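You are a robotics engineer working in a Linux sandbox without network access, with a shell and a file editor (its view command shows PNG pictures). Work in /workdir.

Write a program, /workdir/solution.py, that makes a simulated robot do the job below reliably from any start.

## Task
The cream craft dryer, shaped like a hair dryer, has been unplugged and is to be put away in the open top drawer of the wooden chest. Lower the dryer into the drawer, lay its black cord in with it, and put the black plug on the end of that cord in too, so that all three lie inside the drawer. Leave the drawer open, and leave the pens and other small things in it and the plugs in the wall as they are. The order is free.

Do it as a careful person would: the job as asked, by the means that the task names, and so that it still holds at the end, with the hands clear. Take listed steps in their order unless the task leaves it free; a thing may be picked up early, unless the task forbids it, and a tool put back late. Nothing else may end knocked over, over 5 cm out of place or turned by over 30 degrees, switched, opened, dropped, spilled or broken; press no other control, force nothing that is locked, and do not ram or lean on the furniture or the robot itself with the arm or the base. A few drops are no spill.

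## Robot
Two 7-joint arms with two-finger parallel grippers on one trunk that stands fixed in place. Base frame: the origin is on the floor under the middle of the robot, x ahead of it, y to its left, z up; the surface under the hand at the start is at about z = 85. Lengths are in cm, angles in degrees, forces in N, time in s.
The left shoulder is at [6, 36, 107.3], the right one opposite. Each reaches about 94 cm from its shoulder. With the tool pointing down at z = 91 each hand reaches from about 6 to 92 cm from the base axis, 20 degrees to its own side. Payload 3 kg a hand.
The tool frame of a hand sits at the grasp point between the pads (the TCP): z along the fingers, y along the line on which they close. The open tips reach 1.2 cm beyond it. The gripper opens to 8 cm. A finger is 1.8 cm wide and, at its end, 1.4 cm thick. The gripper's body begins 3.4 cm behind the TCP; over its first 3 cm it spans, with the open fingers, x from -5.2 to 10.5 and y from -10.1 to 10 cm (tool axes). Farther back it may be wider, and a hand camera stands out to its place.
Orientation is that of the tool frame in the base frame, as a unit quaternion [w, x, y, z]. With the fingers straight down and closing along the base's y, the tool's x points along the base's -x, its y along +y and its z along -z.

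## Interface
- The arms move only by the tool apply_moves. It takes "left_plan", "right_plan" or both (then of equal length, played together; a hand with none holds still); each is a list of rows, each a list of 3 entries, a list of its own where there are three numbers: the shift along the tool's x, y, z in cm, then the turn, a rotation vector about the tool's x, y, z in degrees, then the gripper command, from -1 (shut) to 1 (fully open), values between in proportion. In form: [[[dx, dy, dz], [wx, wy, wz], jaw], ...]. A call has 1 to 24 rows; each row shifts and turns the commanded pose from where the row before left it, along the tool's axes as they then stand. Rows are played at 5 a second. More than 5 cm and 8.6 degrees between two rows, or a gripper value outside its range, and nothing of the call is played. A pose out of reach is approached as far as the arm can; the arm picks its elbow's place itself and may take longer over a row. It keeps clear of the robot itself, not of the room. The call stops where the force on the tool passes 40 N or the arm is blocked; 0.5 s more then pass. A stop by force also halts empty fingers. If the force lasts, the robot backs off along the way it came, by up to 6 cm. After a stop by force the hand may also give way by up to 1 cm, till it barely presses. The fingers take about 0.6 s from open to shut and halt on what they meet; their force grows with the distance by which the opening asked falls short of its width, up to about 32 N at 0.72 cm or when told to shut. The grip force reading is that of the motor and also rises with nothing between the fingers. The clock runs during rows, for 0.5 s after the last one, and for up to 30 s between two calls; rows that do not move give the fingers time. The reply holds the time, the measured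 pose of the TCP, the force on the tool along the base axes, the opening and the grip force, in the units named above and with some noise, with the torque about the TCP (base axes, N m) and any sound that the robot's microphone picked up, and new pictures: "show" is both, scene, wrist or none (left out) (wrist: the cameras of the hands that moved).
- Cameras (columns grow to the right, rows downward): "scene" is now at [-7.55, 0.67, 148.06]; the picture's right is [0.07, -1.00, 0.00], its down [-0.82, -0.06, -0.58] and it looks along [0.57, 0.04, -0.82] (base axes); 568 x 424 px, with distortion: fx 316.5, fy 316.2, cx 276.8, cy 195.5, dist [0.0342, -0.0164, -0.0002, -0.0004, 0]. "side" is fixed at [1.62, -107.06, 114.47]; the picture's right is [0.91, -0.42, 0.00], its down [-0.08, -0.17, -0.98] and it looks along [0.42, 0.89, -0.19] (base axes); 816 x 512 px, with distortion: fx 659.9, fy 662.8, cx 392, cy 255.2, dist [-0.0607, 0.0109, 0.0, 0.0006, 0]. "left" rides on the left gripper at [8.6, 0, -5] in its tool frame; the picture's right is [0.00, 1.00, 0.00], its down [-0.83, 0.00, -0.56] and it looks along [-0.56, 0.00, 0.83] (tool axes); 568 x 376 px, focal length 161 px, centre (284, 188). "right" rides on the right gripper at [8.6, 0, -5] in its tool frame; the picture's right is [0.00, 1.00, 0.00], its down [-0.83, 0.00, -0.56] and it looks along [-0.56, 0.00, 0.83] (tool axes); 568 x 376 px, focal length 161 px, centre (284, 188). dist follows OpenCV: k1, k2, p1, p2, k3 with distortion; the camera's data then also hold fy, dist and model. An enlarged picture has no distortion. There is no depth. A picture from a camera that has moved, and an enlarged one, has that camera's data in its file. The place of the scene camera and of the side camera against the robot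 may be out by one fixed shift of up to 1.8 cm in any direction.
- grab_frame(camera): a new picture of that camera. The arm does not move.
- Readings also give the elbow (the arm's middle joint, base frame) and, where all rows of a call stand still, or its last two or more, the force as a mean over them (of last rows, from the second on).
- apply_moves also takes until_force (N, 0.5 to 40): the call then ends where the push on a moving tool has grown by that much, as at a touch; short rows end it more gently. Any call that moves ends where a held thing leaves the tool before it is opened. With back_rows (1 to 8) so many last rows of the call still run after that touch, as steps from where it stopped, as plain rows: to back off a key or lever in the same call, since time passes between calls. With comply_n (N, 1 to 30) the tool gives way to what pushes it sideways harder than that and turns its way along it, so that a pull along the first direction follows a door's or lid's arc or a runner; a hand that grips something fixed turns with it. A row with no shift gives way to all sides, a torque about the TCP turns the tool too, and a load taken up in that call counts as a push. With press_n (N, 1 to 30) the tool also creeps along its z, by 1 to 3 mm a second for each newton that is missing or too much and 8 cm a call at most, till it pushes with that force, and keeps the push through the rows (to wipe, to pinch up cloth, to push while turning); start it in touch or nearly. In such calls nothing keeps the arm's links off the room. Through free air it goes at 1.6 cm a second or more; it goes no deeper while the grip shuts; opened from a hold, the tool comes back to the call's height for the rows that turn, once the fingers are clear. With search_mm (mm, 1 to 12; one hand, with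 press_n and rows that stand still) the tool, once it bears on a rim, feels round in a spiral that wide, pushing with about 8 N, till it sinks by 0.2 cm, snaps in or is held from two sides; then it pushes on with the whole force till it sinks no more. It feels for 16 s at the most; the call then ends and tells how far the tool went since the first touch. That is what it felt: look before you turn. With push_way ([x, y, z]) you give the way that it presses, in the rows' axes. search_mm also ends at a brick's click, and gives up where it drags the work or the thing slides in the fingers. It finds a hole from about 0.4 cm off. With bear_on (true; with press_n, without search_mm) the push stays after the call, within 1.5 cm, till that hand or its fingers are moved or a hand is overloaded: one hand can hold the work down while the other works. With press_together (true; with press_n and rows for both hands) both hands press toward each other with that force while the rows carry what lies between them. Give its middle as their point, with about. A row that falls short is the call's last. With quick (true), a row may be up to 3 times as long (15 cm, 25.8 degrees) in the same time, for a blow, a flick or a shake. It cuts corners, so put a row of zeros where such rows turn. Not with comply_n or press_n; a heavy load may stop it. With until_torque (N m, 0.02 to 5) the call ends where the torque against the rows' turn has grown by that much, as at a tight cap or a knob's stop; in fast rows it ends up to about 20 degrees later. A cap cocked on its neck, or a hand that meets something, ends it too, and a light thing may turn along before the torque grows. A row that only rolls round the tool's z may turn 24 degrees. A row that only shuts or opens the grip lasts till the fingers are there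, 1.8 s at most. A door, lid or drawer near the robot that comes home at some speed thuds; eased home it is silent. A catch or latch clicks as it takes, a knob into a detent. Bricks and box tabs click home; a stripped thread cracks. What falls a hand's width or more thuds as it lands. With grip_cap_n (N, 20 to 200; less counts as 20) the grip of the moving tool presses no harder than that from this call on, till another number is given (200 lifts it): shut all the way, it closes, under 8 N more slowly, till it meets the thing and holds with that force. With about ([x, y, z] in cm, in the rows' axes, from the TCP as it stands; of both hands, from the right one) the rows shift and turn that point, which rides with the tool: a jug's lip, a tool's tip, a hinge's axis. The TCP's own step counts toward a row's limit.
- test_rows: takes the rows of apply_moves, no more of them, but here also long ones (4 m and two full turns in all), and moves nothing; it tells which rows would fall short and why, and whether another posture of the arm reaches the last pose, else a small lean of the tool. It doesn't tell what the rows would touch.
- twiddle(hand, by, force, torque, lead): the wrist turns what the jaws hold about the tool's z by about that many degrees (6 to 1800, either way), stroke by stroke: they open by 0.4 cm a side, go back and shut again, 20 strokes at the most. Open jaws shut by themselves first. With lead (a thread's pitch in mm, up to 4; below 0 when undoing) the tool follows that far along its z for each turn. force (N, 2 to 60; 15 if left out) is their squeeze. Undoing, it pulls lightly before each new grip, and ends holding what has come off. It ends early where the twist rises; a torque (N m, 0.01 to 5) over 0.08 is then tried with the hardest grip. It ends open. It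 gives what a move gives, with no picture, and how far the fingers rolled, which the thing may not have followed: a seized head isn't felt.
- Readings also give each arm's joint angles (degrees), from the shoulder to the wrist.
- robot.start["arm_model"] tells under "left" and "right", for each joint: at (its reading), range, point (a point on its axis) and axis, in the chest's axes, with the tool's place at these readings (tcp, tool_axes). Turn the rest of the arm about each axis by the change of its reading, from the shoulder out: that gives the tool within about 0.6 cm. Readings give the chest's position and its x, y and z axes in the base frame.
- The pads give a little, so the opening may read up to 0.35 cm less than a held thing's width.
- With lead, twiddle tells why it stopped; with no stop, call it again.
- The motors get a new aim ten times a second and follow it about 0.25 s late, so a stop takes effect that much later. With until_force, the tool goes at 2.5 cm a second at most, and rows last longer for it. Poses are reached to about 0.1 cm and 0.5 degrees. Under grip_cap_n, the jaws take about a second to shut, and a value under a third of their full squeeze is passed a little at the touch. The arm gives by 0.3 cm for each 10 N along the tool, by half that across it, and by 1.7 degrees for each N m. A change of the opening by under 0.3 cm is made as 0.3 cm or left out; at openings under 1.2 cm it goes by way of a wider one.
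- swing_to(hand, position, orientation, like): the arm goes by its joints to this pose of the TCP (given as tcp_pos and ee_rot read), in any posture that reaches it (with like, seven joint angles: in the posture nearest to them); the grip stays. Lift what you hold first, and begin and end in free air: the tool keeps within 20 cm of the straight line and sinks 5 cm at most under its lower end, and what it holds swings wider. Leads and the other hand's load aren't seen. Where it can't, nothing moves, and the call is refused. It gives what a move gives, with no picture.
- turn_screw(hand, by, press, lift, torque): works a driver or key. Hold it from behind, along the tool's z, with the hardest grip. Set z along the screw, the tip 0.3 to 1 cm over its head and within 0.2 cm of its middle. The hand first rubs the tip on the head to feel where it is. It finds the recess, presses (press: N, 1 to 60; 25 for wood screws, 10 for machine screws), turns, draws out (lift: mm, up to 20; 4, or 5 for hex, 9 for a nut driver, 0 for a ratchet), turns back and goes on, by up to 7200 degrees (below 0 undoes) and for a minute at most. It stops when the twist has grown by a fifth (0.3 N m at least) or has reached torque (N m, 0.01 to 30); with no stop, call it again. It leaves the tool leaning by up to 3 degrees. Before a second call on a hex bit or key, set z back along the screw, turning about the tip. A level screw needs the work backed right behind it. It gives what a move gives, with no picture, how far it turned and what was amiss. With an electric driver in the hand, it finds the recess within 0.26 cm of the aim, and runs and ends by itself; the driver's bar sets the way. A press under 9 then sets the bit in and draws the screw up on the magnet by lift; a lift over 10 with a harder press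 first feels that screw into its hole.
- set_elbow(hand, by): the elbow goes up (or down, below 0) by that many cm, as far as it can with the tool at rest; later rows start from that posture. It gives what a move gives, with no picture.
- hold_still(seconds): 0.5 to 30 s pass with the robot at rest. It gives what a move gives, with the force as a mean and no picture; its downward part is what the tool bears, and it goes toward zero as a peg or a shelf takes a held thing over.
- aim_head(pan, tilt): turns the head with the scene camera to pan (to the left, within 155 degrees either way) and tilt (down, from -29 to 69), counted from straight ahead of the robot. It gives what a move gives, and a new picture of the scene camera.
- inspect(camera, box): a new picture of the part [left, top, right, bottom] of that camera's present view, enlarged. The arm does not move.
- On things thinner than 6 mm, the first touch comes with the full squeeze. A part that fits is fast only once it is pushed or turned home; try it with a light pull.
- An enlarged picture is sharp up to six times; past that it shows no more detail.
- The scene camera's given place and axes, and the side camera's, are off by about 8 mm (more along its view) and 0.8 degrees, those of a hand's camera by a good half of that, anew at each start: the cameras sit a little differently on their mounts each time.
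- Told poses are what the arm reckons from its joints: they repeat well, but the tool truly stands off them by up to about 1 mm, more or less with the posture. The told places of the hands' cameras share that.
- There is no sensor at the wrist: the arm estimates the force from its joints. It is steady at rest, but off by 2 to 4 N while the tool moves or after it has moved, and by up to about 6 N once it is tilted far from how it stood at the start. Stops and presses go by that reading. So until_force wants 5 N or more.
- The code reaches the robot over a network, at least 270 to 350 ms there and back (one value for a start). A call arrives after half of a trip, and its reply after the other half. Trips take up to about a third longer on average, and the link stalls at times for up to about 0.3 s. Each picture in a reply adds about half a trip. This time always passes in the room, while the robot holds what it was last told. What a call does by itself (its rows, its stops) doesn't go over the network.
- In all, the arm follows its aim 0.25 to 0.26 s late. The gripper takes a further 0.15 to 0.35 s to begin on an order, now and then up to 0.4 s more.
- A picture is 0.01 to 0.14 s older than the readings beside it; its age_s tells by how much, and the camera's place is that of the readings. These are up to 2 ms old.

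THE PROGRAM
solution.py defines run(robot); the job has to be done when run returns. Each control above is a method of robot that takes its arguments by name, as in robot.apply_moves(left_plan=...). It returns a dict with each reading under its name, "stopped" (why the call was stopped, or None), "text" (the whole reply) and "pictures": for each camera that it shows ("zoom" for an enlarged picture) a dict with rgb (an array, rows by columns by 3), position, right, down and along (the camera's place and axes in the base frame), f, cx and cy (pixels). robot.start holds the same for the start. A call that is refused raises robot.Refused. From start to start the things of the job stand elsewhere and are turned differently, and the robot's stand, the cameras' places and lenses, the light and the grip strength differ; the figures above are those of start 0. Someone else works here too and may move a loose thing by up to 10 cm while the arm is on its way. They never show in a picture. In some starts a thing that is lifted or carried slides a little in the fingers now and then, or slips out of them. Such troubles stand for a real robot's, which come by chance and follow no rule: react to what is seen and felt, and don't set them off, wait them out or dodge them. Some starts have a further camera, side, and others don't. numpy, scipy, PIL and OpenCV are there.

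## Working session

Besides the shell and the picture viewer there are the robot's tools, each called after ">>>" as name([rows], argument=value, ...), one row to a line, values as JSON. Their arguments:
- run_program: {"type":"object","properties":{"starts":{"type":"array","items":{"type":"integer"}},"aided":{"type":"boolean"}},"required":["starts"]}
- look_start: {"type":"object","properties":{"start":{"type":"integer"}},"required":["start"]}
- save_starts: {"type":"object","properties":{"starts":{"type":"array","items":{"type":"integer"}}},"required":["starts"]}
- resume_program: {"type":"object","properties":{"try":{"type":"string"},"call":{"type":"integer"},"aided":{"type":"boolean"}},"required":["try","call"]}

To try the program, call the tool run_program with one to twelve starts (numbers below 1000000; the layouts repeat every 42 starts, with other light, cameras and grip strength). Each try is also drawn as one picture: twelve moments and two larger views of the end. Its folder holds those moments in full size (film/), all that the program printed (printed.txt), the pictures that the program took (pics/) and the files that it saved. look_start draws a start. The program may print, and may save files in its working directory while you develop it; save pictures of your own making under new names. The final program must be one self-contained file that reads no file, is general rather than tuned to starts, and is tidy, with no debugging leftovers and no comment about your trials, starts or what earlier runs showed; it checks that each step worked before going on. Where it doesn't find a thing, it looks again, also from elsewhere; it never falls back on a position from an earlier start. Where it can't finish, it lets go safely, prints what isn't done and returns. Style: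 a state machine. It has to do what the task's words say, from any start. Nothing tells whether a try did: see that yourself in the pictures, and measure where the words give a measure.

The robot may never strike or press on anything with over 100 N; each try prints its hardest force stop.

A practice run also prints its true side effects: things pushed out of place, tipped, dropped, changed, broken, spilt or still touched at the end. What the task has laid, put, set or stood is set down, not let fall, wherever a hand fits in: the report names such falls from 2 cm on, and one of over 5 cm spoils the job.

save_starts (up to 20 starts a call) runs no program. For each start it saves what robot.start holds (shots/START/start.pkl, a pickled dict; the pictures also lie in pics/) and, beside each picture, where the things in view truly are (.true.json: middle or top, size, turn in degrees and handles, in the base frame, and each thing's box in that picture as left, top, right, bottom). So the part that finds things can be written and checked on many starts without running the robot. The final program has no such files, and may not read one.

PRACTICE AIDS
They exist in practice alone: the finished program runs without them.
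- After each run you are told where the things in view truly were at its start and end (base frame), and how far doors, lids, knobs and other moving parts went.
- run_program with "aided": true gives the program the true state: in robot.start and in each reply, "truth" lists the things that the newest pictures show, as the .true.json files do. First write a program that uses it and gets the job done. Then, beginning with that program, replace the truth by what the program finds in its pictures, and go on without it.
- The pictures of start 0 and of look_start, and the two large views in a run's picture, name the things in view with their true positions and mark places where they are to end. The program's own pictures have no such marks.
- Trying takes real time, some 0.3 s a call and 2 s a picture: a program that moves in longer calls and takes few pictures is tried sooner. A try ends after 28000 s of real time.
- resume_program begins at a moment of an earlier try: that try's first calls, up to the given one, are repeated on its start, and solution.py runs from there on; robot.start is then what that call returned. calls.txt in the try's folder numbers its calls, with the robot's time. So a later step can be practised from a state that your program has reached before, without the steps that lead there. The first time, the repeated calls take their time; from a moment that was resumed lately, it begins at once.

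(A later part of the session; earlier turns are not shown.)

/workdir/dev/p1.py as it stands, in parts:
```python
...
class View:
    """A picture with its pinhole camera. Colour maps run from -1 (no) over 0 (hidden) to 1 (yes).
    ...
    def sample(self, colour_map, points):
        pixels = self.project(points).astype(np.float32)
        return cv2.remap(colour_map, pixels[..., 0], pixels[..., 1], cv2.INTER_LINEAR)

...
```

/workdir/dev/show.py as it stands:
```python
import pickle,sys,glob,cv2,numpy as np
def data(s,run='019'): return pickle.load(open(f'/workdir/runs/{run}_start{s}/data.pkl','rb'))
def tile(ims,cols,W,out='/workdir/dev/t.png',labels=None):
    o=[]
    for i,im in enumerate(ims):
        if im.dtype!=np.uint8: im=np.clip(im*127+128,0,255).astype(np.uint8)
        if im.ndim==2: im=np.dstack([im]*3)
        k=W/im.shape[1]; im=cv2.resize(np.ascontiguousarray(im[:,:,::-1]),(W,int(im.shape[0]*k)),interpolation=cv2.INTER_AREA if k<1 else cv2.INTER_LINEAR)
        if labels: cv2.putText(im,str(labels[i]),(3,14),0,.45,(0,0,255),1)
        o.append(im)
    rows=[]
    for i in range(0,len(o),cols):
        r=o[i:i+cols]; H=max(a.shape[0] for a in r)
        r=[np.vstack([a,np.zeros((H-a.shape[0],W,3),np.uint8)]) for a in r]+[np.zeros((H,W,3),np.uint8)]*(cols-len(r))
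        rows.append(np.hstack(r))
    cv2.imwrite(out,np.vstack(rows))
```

>>> run_program(starts=[432,433,434,435,436,437,438,439,440,441,442,443])

```text
start 432: the program ran to its end; ended at 249 s after 109 calls; force stops 0; side effects: none; picture: runs/058_start432/film.png
truly, at the start (base frame, cm): craft dryer middle [82.5, -10.1, 90.9], turned 0.0 degrees; top craft chest drawer inside top [54.2, 15.0, 63.6], turned -90.0 degrees; craft dryer cord middle [63.4, 4.2, 85.0]; craft dryer plug middle [69.9, 27.6, 87.1], turned -139.0 degrees; light box power button middle [68.8, -19.5, 87.2], slid to -0.0 (shut 0.0, open 0.2); dryer switch middle [78.8, -12.8, 91.5], slid to 0.0 (shut 0.0, open 1.4); light box middle [82.8, -3.0, 86.1], turned -90.0 degrees; rubber stamp middle [70.0, 55.0, 88.9], turned 0.0 degrees; desk fan vanes middle [86.1, -54.0, 111.5], turned to 0.0 degrees (shut 0.0, open 180.0); desk lamp middle [85.9, 45.0, 107.8], turned -90.0 degrees; desk fan speed dial middle [83.3, -54.0, 89.7], turned to 0.0 degrees (shut 0.0, open 120.0); eraser middle [56.9, -12.1, 64.1], turned -91.0 degrees; desk fan middle [90.3, -54.0, 104.9], turned -90.0 degrees; light box plug middle [108.8, -19.0, 100.0], turned -90.0 degrees; light box cord middle [105.0, -14.0, 87.8]
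truly, at the end (base frame, cm): craft dryer middle [54.3, -7.5, 67.2], turned 1.0 degrees; top craft chest drawer inside top [54.2, 15.0, 63.6], turned -90.0 degrees; craft dryer cord middle [42.4, 10.0, 65.3]; craft dryer plug middle [55.0, 39.0, 65.6], turned -128.0 degrees; rubber stamp middle [70.0, 55.0, 88.9], turned 0.0 degrees
truly, parts that move: light box power button slides from 0 (shut) to 2 (open) mm: -0 at the start, -0 to -0 on the way, -0 at the end; dryer switch slides from 0 (shut) to 14 (open) mm: 0 at the start, 0 to 0 on the way, 0 at the end; desk fan vanes turns from 0 (shut) to 180 (open) degrees: 0 at the start, 0 to 0 on the way, 0 at the end; desk fan speed dial turns from 0 (shut) to 120 (open) degrees: 0 at the start, 0 to 0 on the way, 0 at the end; top craft chest drawer slides from 0 (shut) to 393 (open) mm: 300 at the start, 300 to 300 on the way, 300 at the end; desk lamp switch slides from 0 (shut) to 2 (open) mm: -0 at the start, -0 to -0 on the way, -0 at the end; middle craft chest drawer slides from 0 (shut) to 393 (open) mm: 0 at the start, 0 to 0 on the way, 0 at the end
Done: the dryer, its cord and its plug lie inside the drawer.

start 433: the program ran to its end; ended at 223 s after 85 calls; force stops 0; side effects: none; picture: runs/058_start433/film.png
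truly, at the start (base frame, cm): craft dryer middle [77.5, -15.1, 90.9], turned 0.0 degrees; top craft chest drawer inside top [49.2, 10.0, 63.6], turned -90.0 degrees; craft dryer cord middle [75.7, 2.3, 87.3]; craft dryer plug middle [87.2, 27.3, 86.9], turned 89.0 degrees; light box power button middle [63.8, -24.5, 87.2], slid to -0.0 (shut 0.0, open 0.2); dryer switch middle [73.8, -17.8, 91.5], slid to 0.0 (shut 0.0, open 1.4); rubber stamp middle [65.0, 50.0, 88.9], turned 0.0 degrees; desk lamp middle [80.9, 40.0, 107.8], turned -90.0 degrees; light box middle [77.8, -8.0, 86.1], turned -90.0 degrees
truly, at the end (base frame, cm): craft dryer middle [49.5, -12.7, 67.2], turned 0.0 degrees; top craft chest drawer inside top [49.2, 10.0, 63.6], turned -90.0 degrees; craft dryer cord middle [43.0, 6.0, 64.5]; craft dryer plug middle [48.5, 34.0, 65.5], turned 101.0 degrees; rubber stamp middle [65.0, 50.0, 88.9], turned 0.0 degrees
truly, parts that move: light box power button slides from 0 (shut) to 2 (open) mm: -0 at the start, -0 to -0 on the way, -0 at the end; dryer switch slides from 0 (shut) to 14 (open) mm: 0 at the start, 0 to 0 on the way, 0 at the end; top craft chest drawer slides from 0 (shut) to 393 (open) mm: 300 at the start, 300 to 300 on the way, 300 at the end; desk lamp switch slides from 0 (shut) to 2 (open) mm: -0 at the start, -0 to -0 on the way, -0 at the end; middle craft chest drawer slides from 0 (shut) to 393 (open) mm: 0 at the start, 0 to 0 on the way, 0 at the end
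Done: the dryer, its cord and its plug lie inside the drawer.

start 434: the program ran to its end; ended at 164 s after 59 calls; force stops 0; side effects: none; picture: runs/058_start434/film.png
truly, at the start (base frame, cm): craft dryer middle [77.5, -15.1, 90.9], turned 0.0 degrees; top craft chest drawer inside top [49.2, 10.0, 63.6], turned -90.0 degrees; craft dryer cord middle [57.3, -3.1, 83.5]; craft dryer plug middle [58.3, 14.9, 87.0], turned 169.0 degrees; dryer switch middle [73.8, -17.8, 91.5], slid to 0.0 (shut 0.0, open 1.4); light box power button middle [63.8, -24.5, 87.2], slid to -0.0 (shut 0.0, open 0.2); light box middle [77.8, -8.0, 86.1], turned -90.0 degrees; rubber stamp middle [65.0, 50.0, 88.9], turned 0.0 degrees; desk lamp middle [80.9, 40.0, 107.8], turned -90.0 degrees; top craft chest drawer middle [42.5, 10.0, 68.1], slid to 30.0 (shut 0.0, open 39.3); light box plug middle [103.8, -24.0, 100.0], turned -90.0 degrees; pencil middle [40.5, 31.2, 63.9], turned -121.0 degrees; desk lamp switch middle [88.1, 35.3, 87.2], slid to -0.0 (shut 0.0, open 0.2); desk fan vanes middle [81.1, -59.0, 111.5], turned to 0.0 degrees (shut 0.0, open 180.0); light box cord middle [100.0, -19.0, 87.8]; art brush middle [61.3, 18.5, 64.0], turned -89.0 degrees
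truly, at the end (base frame, cm): craft dryer middle [49.2, -12.4, 67.2], turned 0.0 degrees; top craft chest drawer inside top [49.2, 10.0, 63.6], turned -90.0 degrees; craft dryer cord middle [38.5, 5.5, 64.5]; craft dryer plug middle [48.5, 32.9, 65.6], turned -158.0 degrees; rubber stamp middle [65.0, 50.0, 88.9], turned 0.0 degrees
truly, parts that move: dryer switch slides from 0 (shut) to 14 (open) mm: 0 at the start, 0 to 0 on the way, 0 at the end; light box power button slides from 0 (shut) to 2 (open) mm: -0 at the start, -0 to -0 on the way, -0 at the end; top craft chest drawer slides from 0 (shut) to 393 (open) mm: 300 at the start, 300 to 300 on the way, 300 at the end; desk lamp switch slides from 0 (shut) to 2 (open) mm: -0 at the start, -0 to -0 on the way, -0 at the end; desk fan vanes turns from 0 (shut) to 180 (open) degrees: 0 at the start, 0 to 0 on the way, 0 at the end; middle craft chest drawer slides from 0 (shut) to 393 (open) mm: 0 at the start, 0 to 0 on the way, 0 at the end
Done: the dryer, its cord and its plug lie inside the drawer.

start 435: the program ran to its end; ended at 163 s after 59 calls; force stops 0; side effects: none; picture: runs/058_start435/film.png
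truly, at the start (base frame, cm): craft dryer middle [77.5, -10.1, 90.9], turned 0.0 degrees; top craft chest drawer inside top [49.2, 15.0, 63.6], turned -90.0 degrees; craft dryer cord middle [61.9, 3.8, 86.8]; craft dryer plug middle [75.7, 29.9, 87.1], turned -114.0 degrees; dryer switch middle [73.8, -12.8, 91.5], slid to 0.0 (shut 0.0, open 1.4); light box power button middle [63.8, -19.5, 87.2], slid to -0.0 (shut 0.0, open 0.2); light box middle [77.8, -3.0, 86.1], turned -90.0 degrees; rubber stamp middle [65.0, 55.0, 88.9], turned 0.0 degrees; light box plug middle [103.8, -19.0, 100.0], turned -90.0 degrees
truly, at the end (base frame, cm): craft dryer middle [49.3, -7.2, 67.2], turned 1.0 degrees; top craft chest drawer inside top [49.2, 15.0, 63.6], turned -90.0 degrees; craft dryer cord middle [37.3, 9.7, 64.5]; craft dryer plug middle [50.3, 39.8, 65.7], turned -105.0 degrees; rubber stamp middle [65.0, 55.0, 88.9], turned 0.0 degrees
truly, parts that move: dryer switch slides from 0 (shut) to 14 (open) mm: 0 at the start, 0 to 0 on the way, 0 at the end; light box power button slides from 0 (shut) to 2 (open) mm: -0 at the start, -0 to -0 on the way, -0 at the end; top craft chest drawer slides from 0 (shut) to 393 (open) mm: 300 at the start, 300 to 300 on the way, 300 at the end; desk lamp switch slides from 0 (shut) to 2 (open) mm: -0 at the start, -0 to -0 on the way, -0 at the end; middle craft chest drawer slides from 0 (shut) to 393 (open) mm: 0 at the start, 0 to 0 on the way, 0 at the end
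Done: the dryer, its cord and its plug lie inside the drawer.

start 436: the program ran to its end; ended at 180 s after 65 calls; force stops 0; side effects: none; picture: runs/058_start436/film.png
truly, at the start (base frame, cm): craft dryer middle [77.5, -10.1, 90.9], turned 0.0 degrees; top craft chest drawer inside top [49.2, 15.0, 63.6], turned -90.0 degrees; craft dryer cord middle [68.3, 3.1, 88.8]; craft dryer plug middle [84.2, 28.1, 86.8], turned 77.0 degrees; dryer switch middle [73.8, -12.8, 91.5], slid to 0.0 (shut 0.0, open 1.4); light box power button middle [63.8, -19.5, 87.2], slid to -0.0 (shut 0.0, open 0.2); light box middle [77.8, -3.0, 86.1], turned -90.0 degrees; rubber stamp middle [65.0, 55.0, 88.9], turned 0.0 degrees; desk lamp middle [80.9, 45.0, 107.8], turned -90.0 degrees; light box plug middle [103.8, -19.0, 100.0], turned -90.0 degrees; light box cord middle [100.0, -14.0, 87.8]; desk lamp switch middle [88.1, 40.3, 87.2], slid to -0.0 (shut 0.0, open 0.2); pencil middle [40.5, 36.2, 63.9], turned -121.0 degrees; eraser middle [60.8, 47.0, 64.1], turned -61.0 degrees; top craft chest drawer middle [42.5, 15.0, 68.1], slid to 30.0 (shut 0.0, open 39.3); art brush middle [61.3, 23.5, 64.0], turned -89.0 degrees
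truly, at the end (base frame, cm): craft dryer middle [49.4, -8.1, 67.2], turned 0.0 degrees; top craft chest drawer inside top [49.2, 15.0, 63.6], turned -90.0 degrees; craft dryer cord middle [37.8, 7.2, 66.2]; craft dryer plug middle [47.3, 38.5, 65.4], turned 87.0 degrees; rubber stamp middle [65.0, 55.0, 88.9], turned 0.0 degrees
truly, parts that move: dryer switch slides from 0 (shut) to 14 (open) mm: 0 at the start, 0 to 0 on the way, 0 at the end; light box power button slides from 0 (shut) to 2 (open) mm: -0 at the start, -0 to -0 on the way, -0 at the end; desk lamp switch slides from 0 (shut) to 2 (open) mm: -0 at the start, -0 to -0 on the way, -0 at the end; top craft chest drawer slides from 0 (shut) to 393 (open) mm: 300 at the start, 300 to 300 on the way, 300 at the end
Done: the dryer, its cord and its plug lie inside the drawer.

start 437: the program ran to its end; ended at 164 s after 60 calls; force stops 0; side effects: none; picture: runs/058_start437/film.png
truly, at the start (base frame, cm): craft dryer middle [77.5, -10.1, 90.9], turned 0.0 degrees; top craft chest drawer inside top [49.2, 15.0, 63.6], turned -90.0 degrees; craft dryer cord middle [60.5, 9.1, 86.2]; craft dryer plug middle [57.7, 34.9, 86.9], turned 141.0 degrees; dryer switch middle [73.8, -12.8, 91.5], slid to 0.0 (shut 0.0, open 1.4); light box power button middle [63.8, -19.5, 87.2], slid to -0.0 (shut 0.0, open 0.2); rubber stamp middle [65.0, 55.0, 88.9], turned 0.0 degrees; light box middle [77.8, -3.0, 86.1], turned -90.0 degrees; desk lamp middle [80.9, 45.0, 107.8], turned -90.0 degrees; desk lamp switch middle [88.1, 40.3, 87.2], slid to -0.0 (shut 0.0, open 0.2)
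truly, at the end (base frame, cm): craft dryer middle [49.3, -8.0, 67.2], turned 0.0 degrees; top craft chest drawer inside top [49.2, 15.0, 63.6], turned -90.0 degrees; craft dryer cord middle [42.6, 12.7, 64.4]; craft dryer plug middle [48.6, 37.6, 65.5], turned 113.0 degrees; rubber stamp middle [65.0, 55.0, 88.9], turned 0.0 degrees
truly, parts that move: dryer switch slides from 0 (shut) to 14 (open) mm: 0 at the start, 0 to 0 on the way, 0 at the end; light box power button slides from 0 (shut) to 2 (open) mm: -0 at the start, -0 to -0 on the way, -0 at the end; desk lamp switch slides from 0 (shut) to 2 (open) mm: -0 at the start, -0 to -0 on the way, -0 at the end; top craft chest drawer slides from 0 (shut) to 393 (open) mm: 300 at the start, 300 to 300 on the way, 300 at the end; middle craft chest drawer slides from 0 (shut) to 393 (open) mm: 0 at the start, 0 to 0 on the way, 0 at the end
Done: the dryer, its cord and its plug lie inside the drawer.

start 438: the program ran to its end; ended at 163 s after 61 calls; force stops 0; side effects: none; picture: runs/058_start438/film.png
truly, at the start (base frame, cm): craft dryer middle [77.5, -10.1, 90.9], turned 0.0 degrees; top craft chest drawer inside top [49.2, 15.0, 63.6], turned -90.0 degrees; craft dryer cord middle [61.1, -1.7, 86.6]; craft dryer plug middle [72.1, 29.9, 87.1], turned 2.0 degrees; rubber stamp middle [65.0, 55.0, 88.9], turned 0.0 degrees; desk lamp middle [80.9, 45.0, 107.8], turned -90.0 degrees; top craft chest drawer middle [42.5, 15.0, 68.1], slid to 30.0 (shut 0.0, open 39.3); desk fan vanes middle [81.1, -54.0, 111.5], turned to 0.0 degrees (shut 0.0, open 180.0); desk fan speed dial middle [78.3, -54.0, 89.7], turned to 0.0 degrees (shut 0.0, open 120.0); pencil middle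 [40.5, 36.2, 63.9], turned -121.0 degrees; art brush middle [61.3, 23.5, 64.0], turned -89.0 degrees; eraser middle [60.8, 47.0, 64.1], turned -61.0 degrees
truly, at the end (base frame, cm): craft dryer middle [49.4, -7.7, 67.2], turned 0.0 degrees; top craft chest drawer inside top [49.2, 15.0, 63.6], turned -90.0 degrees; craft dryer cord middle [43.6, 7.3, 64.5]; craft dryer plug middle [49.7, 39.8, 65.6], turned 56.0 degrees; rubber stamp middle [65.0, 55.0, 88.9], turned 0.0 degrees
truly, parts that move: top craft chest drawer slides from 0 (shut) to 393 (open) mm: 300 at the start, 300 to 300 on the way, 300 at the end; desk fan vanes turns from 0 (shut) to 180 (open) degrees: 0 at the start, 0 to 0 on the way, 0 at the end; desk fan speed dial turns from 0 (shut) to 120 (open) degrees: 0 at the start, 0 to 0 on the way, 0 at the end; light box power button slides from 0 (shut) to 2 (open) mm: -0 at the start, -0 to -0 on the way, -0 at the end; dryer switch slides from 0 (shut) to 14 (open) mm: 0 at the start, 0 to 0 on the way, 0 at the end; desk lamp switch slides from 0 (shut) to 2 (open) mm: -0 at the start, -0 to -0 on the way, -0 at the end; middle craft chest drawer slides from 0 (shut) to 393 (open) mm: 0 at the start, 0 to 0 on the way, 0 at the end
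Done: the dryer, its cord and its plug lie inside the drawer.

start 439: the program ran to its end; ended at 253 s after 103 calls; force stops 0; side effects: none; picture: runs/058_start439/film.png
truly, at the start (base frame, cm): craft dryer middle [77.5, -5.1, 90.9], turned 0.0 degrees; top craft chest drawer inside top [49.2, 20.0, 63.6], turned -90.0 degrees; craft dryer cord middle [67.2, 10.0, 87.5]; craft dryer plug middle [86.8, 34.9, 87.1], turned -102.0 degrees; desk fan vanes middle [81.1, -49.0, 111.5], turned to 0.0 degrees (shut 0.0, open 180.0); rubber stamp middle [65.0, 60.0, 88.9], turned 0.0 degrees; desk fan speed dial middle [78.3, -49.0, 89.7], turned to 0.0 degrees (shut 0.0, open 120.0); top craft chest drawer middle [42.5, 20.0, 68.1], slid to 30.0 (shut 0.0, open 39.3); pencil middle [40.5, 41.2, 63.9], turned -121.0 degrees
truly, at the end (base frame, cm): craft dryer middle [48.3, -2.5, 67.2], turned 2.0 degrees; top craft chest drawer inside top [49.2, 20.0, 63.6], turned -90.0 degrees; craft dryer cord middle [36.8, 13.8, 64.8]; craft dryer plug middle [50.1, 44.5, 65.7], turned -90.0 degrees; rubber stamp middle [65.0, 60.0, 88.9], turned 0.0 degrees; pencil middle [40.0, 41.4, 63.9], turned -120.0 degrees
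truly, parts that move: desk fan vanes turns from 0 (shut) to 180 (open) degrees: 0 at the start, 0 to 0 on the way, 0 at the end; desk fan speed dial turns from 0 (shut) to 120 (open) degrees: 0 at the start, 0 to 0 on the way, 0 at the end; top craft chest drawer slides from 0 (shut) to 393 (open) mm: 300 at the start, 300 to 300 on the way, 300 at the end; light box power button slides from 0 (shut) to 2 (open) mm: -0 at the start, -0 to -0 on the way, -0 at the end; dryer switch slides from 0 (shut) to 14 (open) mm: 0 at the start, 0 to 0 on the way, 0 at the end; desk lamp switch slides from 0 (shut) to 2 (open) mm: -0 at the start, -0 to -0 on the way, -0 at the end; middle craft chest drawer slides from 0 (shut) to 393 (open) mm: 0 at the start, 0 to 0 on the way, 0 at the end
Done: the dryer, its cord and its plug lie inside the drawer.

start 440: the program ran to its end; ended at 198 s after 75 calls; force stops 0; side effects: none; picture: runs/058_start440/film.png
truly, at the start (base frame, cm): craft dryer middle [77.5, -15.1, 90.9], turned 0.0 degrees; top craft chest drawer inside top [49.2, 10.0, 63.6], turned -90.0 degrees; craft dryer cord middle [66.3, 2.5, 87.0]; craft dryer plug middle [74.4, 26.6, 87.0], turned -169.0 degrees; dryer switch middle [73.8, -17.8, 91.5], slid to 0.0 (shut 0.0, open 1.4); light box power button middle [63.8, -24.5, 87.2], slid to -0.0 (shut 0.0, open 0.2); light box middle [77.8, -8.0, 86.1], turned -90.0 degrees; desk lamp middle [80.9, 40.0, 107.8], turned -90.0 degrees; rubber stamp middle [65.0, 50.0, 88.9], turned 0.0 degrees; desk lamp switch middle [88.1, 35.3, 87.2], slid to -0.0 (shut 0.0, open 0.2); light box plug middle [103.8, -24.0, 100.0], turned -90.0 degrees; light box cord middle [100.0, -19.0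, 87.8]; desk fan vanes middle [81.1, -59.0, 111.5], turned to 0.0 degrees (shut 0.0, open 180.0); eraser middle [51.9, -17.1, 64.1], turned -91.0 degrees; highlighter middle [61.1, -5.3, 64.4], turned -95.0 degrees
truly, at the end (base frame, cm): craft dryer middle [49.1, -13.2, 67.2], turned 1.0 degrees; top craft chest drawer inside top [49.2, 10.0, 63.6], turned -90.0 degrees; craft dryer cord middle [40.0, 4.3, 64.5]; craft dryer plug middle [49.4, 33.7, 65.5], turned -128.0 degrees; rubber stamp middle [65.0, 50.0, 88.9], turned 0.0 degrees
truly, parts that move: dryer switch slides from 0 (shut) to 14 (open) mm: 0 at the start, 0 to 0 on the way, 0 at the end; light box power button slides from 0 (shut) to 2 (open) mm: -0 at the start, -0 to -0 on the way, -0 at the end; desk lamp switch slides from 0 (shut) to 2 (open) mm: -0 at the start, -0 to -0 on the way, -0 at the end; desk fan vanes turns from 0 (shut) to 180 (open) degrees: 0 at the start, 0 to 0 on the way, 0 at the end; top craft chest drawer slides from 0 (shut) to 393 (open) mm: 300 at the start, 300 to 300 on the way, 300 at the end; middle craft chest drawer slides from 0 (shut) to 393 (open) mm: 0 at the start, 0 to 0 on the way, 0 at the end
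Done: the dryer, its cord and its plug lie inside the drawer.

start 441: the program ran to its end; ended at 180 s after 66 calls; force stops 0; side effects: none; picture: runs/058_start441/film.png
truly, at the start (base frame, cm): craft dryer middle [77.5, -15.1, 90.9], turned 0.0 degrees; top craft chest drawer inside top [49.2, 10.0, 63.6], turned -90.0 degrees; craft dryer cord middle [60.5, -7.2, 87.1]; craft dryer plug middle [74.8, 24.0, 87.1], turned -26.0 degrees; light box power button middle [63.8, -24.5, 87.2], slid to -0.0 (shut 0.0, open 0.2); desk lamp middle [80.9, 40.0, 107.8], turned -90.0 degrees; rubber stamp middle [65.0, 50.0, 88.9], turned 0.0 degrees; dryer switch middle [73.8, -17.8, 91.5], slid to 0.0 (shut 0.0, open 1.4); desk lamp switch middle [88.1, 35.3, 87.2], slid to -0.0 (shut 0.0, open 0.2); light box middle [77.8, -8.0, 86.1], turned -90.0 degrees; desk lamp cord middle [98.8, 20.9, 87.7]; desk lamp plug middle [103.8, 16.0, 100.0], turned -90.0 degrees
truly, at the end (base frame, cm): craft dryer middle [49.2, -12.3, 67.2], turned 0.0 degrees; top craft chest drawer inside top [49.2, 10.0, 63.6], turned -90.0 degrees; craft dryer cord middle [39.8, 1.4, 64.7]; craft dryer plug middle [52.4, 35.7, 65.6], turned 16.0 degrees; rubber stamp middle [65.0, 50.0, 88.9], turned 0.0 degrees
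truly, parts that move: light box power button slides from 0 (shut) to 2 (open) mm: -0 at the start, -0 to -0 on the way, -0 at the end; dryer switch slides from 0 (shut) to 14 (open) mm: 0 at the start, 0 to 0 on the way, -0 at the end; desk lamp switch slides from 0 (shut) to 2 (open) mm: -0 at the start, -0 to -0 on the way, -0 at the end; top craft chest drawer slides from 0 (shut) to 393 (open) mm: 300 at the start, 300 to 300 on the way, 300 at the end; middle craft chest drawer slides from 0 (shut) to 393 (open) mm: 0 at the start, 0 to 0 on the way, 0 at the end
Done: the dryer, its cord and its plug lie inside the drawer.

start 442: the program ran to its end; ended at 167 s after 60 calls; force stops 0; side effects: none; picture: runs/058_start442/film.png
truly, at the start (base frame, cm): craft dryer middle [77.5, -10.1, 90.9], turned 0.0 degrees; top craft chest drawer inside top [49.2, 15.0, 63.6], turned -90.0 degrees; craft dryer cord middle [57.1, -3.9, 82.7]; craft dryer plug middle [56.7, 14.2, 86.9], turned -171.0 degrees; dryer switch middle [73.8, -12.8, 91.5], slid to 0.0 (shut 0.0, open 1.4); light box power button middle [63.8, -19.5, 87.2], slid to -0.0 (shut 0.0, open 0.2); light box middle [77.8, -3.0, 86.1], turned -90.0 degrees; rubber stamp middle [65.0, 55.0, 88.9], turned 0.0 degrees; desk lamp middle [80.9, 45.0, 107.8], turned -90.0 degrees; light box plug middle [103.8, -19.0, 100.0], turned -90.0 degrees; light box cord middle [100.0, -14.0, 87.8]; desk fan vanes middle [81.1, -54.0, 111.5], turned to 0.0 degrees (shut 0.0, open 180.0)
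truly, at the end (base frame, cm): craft dryer middle [49.4, -7.6, 67.2], turned 0.0 degrees; top craft chest drawer inside top [49.2, 15.0, 63.6], turned -90.0 degrees; craft dryer cord middle [41.0, 9.7, 65.7]; craft dryer plug middle [50.8, 38.7, 65.7], turned -125.0 degrees; rubber stamp middle [65.0, 55.0, 88.9], turned 0.0 degrees
truly, parts that move: dryer switch slides from 0 (shut) to 14 (open) mm: 0 at the start, 0 to 0 on the way, 0 at the end; light box power button slides from 0 (shut) to 2 (open) mm: -0 at the start, -0 to -0 on the way, -0 at the end; desk fan vanes turns from 0 (shut) to 180 (open) degrees: 0 at the start, 0 to 0 on the way, 0 at the end; top craft chest drawer slides from 0 (shut) to 393 (open) mm: 300 at the start, 300 to 300 on the way, 300 at the end; desk lamp switch slides from 0 (shut) to 2 (open) mm: -0 at the start, -0 to -0 on the way, -0 at the end; middle craft chest drawer slides from 0 (shut) to 393 (open) mm: 0 at the start, 0 to 0 on the way, 0 at the end
Done: the dryer, its cord and its plug lie inside the drawer.

start 443: the program ran to its end; ended at 215 s after 84 calls; force stops 0; side effects: none; picture: runs/058_start443/film.png
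truly, at the start (base frame, cm): craft dryer middle [77.5, -15.1, 90.9], turned 0.0 degrees; top craft chest drawer inside top [49.2, 10.0, 63.6], turned -90.0 degrees; craft dryer cord middle [59.5, -5.2, 86.1]; craft dryer plug middle [67.8, 26.6, 87.1], turned -11.0 degrees; rubber stamp middle [65.0, 50.0, 88.9], turned 0.0 degrees; top craft chest drawer middle [42.5, 10.0, 68.1], slid to 30.0 (shut 0.0, open 39.3); desk lamp middle [80.9, 40.0, 107.8], turned -90.0 degrees; desk fan vanes middle [81.1, -59.0, 111.5], turned to 0.0 degrees (shut 0.0, open 180.0); desk fan speed dial middle [78.3, -59.0, 89.7], turned to 0.0 degrees (shut 0.0, open 120.0)
truly, at the end (base frame, cm): craft dryer middle [49.3, -12.8, 67.2], turned 0.0 degrees; top craft chest drawer inside top [49.2, 10.0, 63.6], turned -90.0 degrees; craft dryer cord middle [43.3, 3.7, 67.1]; craft dryer plug middle [49.2, 36.0, 65.1], turned 25.0 degrees; rubber stamp middle [65.0, 50.0, 88.9], turned 0.0 degrees
truly, parts that move: top craft chest drawer slides from 0 (shut) to 393 (open) mm: 300 at the start, 300 to 300 on the way, 300 at the end; desk fan vanes turns from 0 (shut) to 180 (open) degrees: 0 at the start, 0 to 0 on the way, 0 at the end; desk fan speed dial turns from 0 (shut) to 120 (open) degrees: 0 at the start, 0 to 0 on the way, 0 at the end; light box power button slides from 0 (shut) to 2 (open) mm: -0 at the start, -0 to -0 on the way, -0 at the end; dryer switch slides from 0 (shut) to 14 (open) mm: 0 at the start, 0 to 0 on the way, 0 at the end; desk lamp switch slides from 0 (shut) to 2 (open) mm: -0 at the start, -0 to -0 on the way, -0 at the end; middle craft chest drawer slides from 0 (shut) to 393 (open) mm: 0 at the start, 0 to 0 on the way, 0 at the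 end
Done: the dryer, its cord and its plug lie inside the drawer.
```

```bash
cd /workdir/dev; cat > pens.py <<'E'
from t0 import *
import glob,json,os,re
from PIL import Image
def load(p):
    d=json.load(open(p[:-4]+'.json')); d['rgb']=np.array(Image.open(p).convert('RGB')); return View(d)
G=np.dstack(np.meshgrid(np.arange(76,26,-.125),np.arange(62,-32,-.125),indexing='ij')); G=np.dstack([G,np.full(G.shape[:2],64.0)])
ims=[];labs=[]
for d in sorted(glob.glob(f'../runs/{sys.argv[1]}_start*')):
    P=sorted(glob.glob(d+'/pics/*.png'))
    L=[p for p in P if p.endswith('left.png')]; R=[p for p in P if p.endswith('right.png')]
    def mosaic(l,r):
        a,b=[(v.sample(v.rgb,G)/np.percentile(v.sample(v.bright,G)[100:300,200:500],70)*200) for v in(load(l),load(r))]
        return np.clip(np.hstack([a[:,:400],b[:,400:]]),0,255).astype(np.uint8)
    before,after=mosaic(L[2],R[2]),mosaic(L[-2],R[-2])
    g=cv2.cvtColor(before,cv2.COLOR_RGB2GRAY); col=before.astype(float); bg=cv2.medianBlur(before,41).astype(float)
    m=(np.abs(col/np.maximum(bg,1)-1).max(2)>.16).astype(np.uint8)
    cs,_=cv2.findContours(m,cv2.RETR_EXTERNAL,cv2.CHAIN_APPROX_NONE)
    im=after.copy(); cv2.drawContours(im,[c for c in cs if 40<cv2.contourArea(c)<3000],-1,(255,0,0),1)
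    cv2.line(im,(700,15),(740,15),(255,255,0),3); ims.append(im); labs.append(d.split('start')[1]+' (bar = 5 cm)')
tile(ims,3,620,labels=labs)
E
python3 pens.py 058; for s in $(seq 432 443); do echo -n "$s: "; grep -n hold_still ../runs/058_start$s/calls.txt | cut -d' ' -f2 | tr '\n' ' '; echo; done
```

```text
432: 73.8 100.8 105.5 182.8 186.5 189.0 
433: 61.2 157.4 162.2 
434: 98.0 103.2 
435: 97.6 102.2 
436: 114.1 119.0 
437: 99.0 104.0 
438: 96.6 101.3 
439: 104.2 188.8 193.6 
440: 71.5 124.9 127.5 132.5 
441: 117.0 121.7 
442: 99.6 104.8 
443: 90.2 147.8 150.7 155.5 
```

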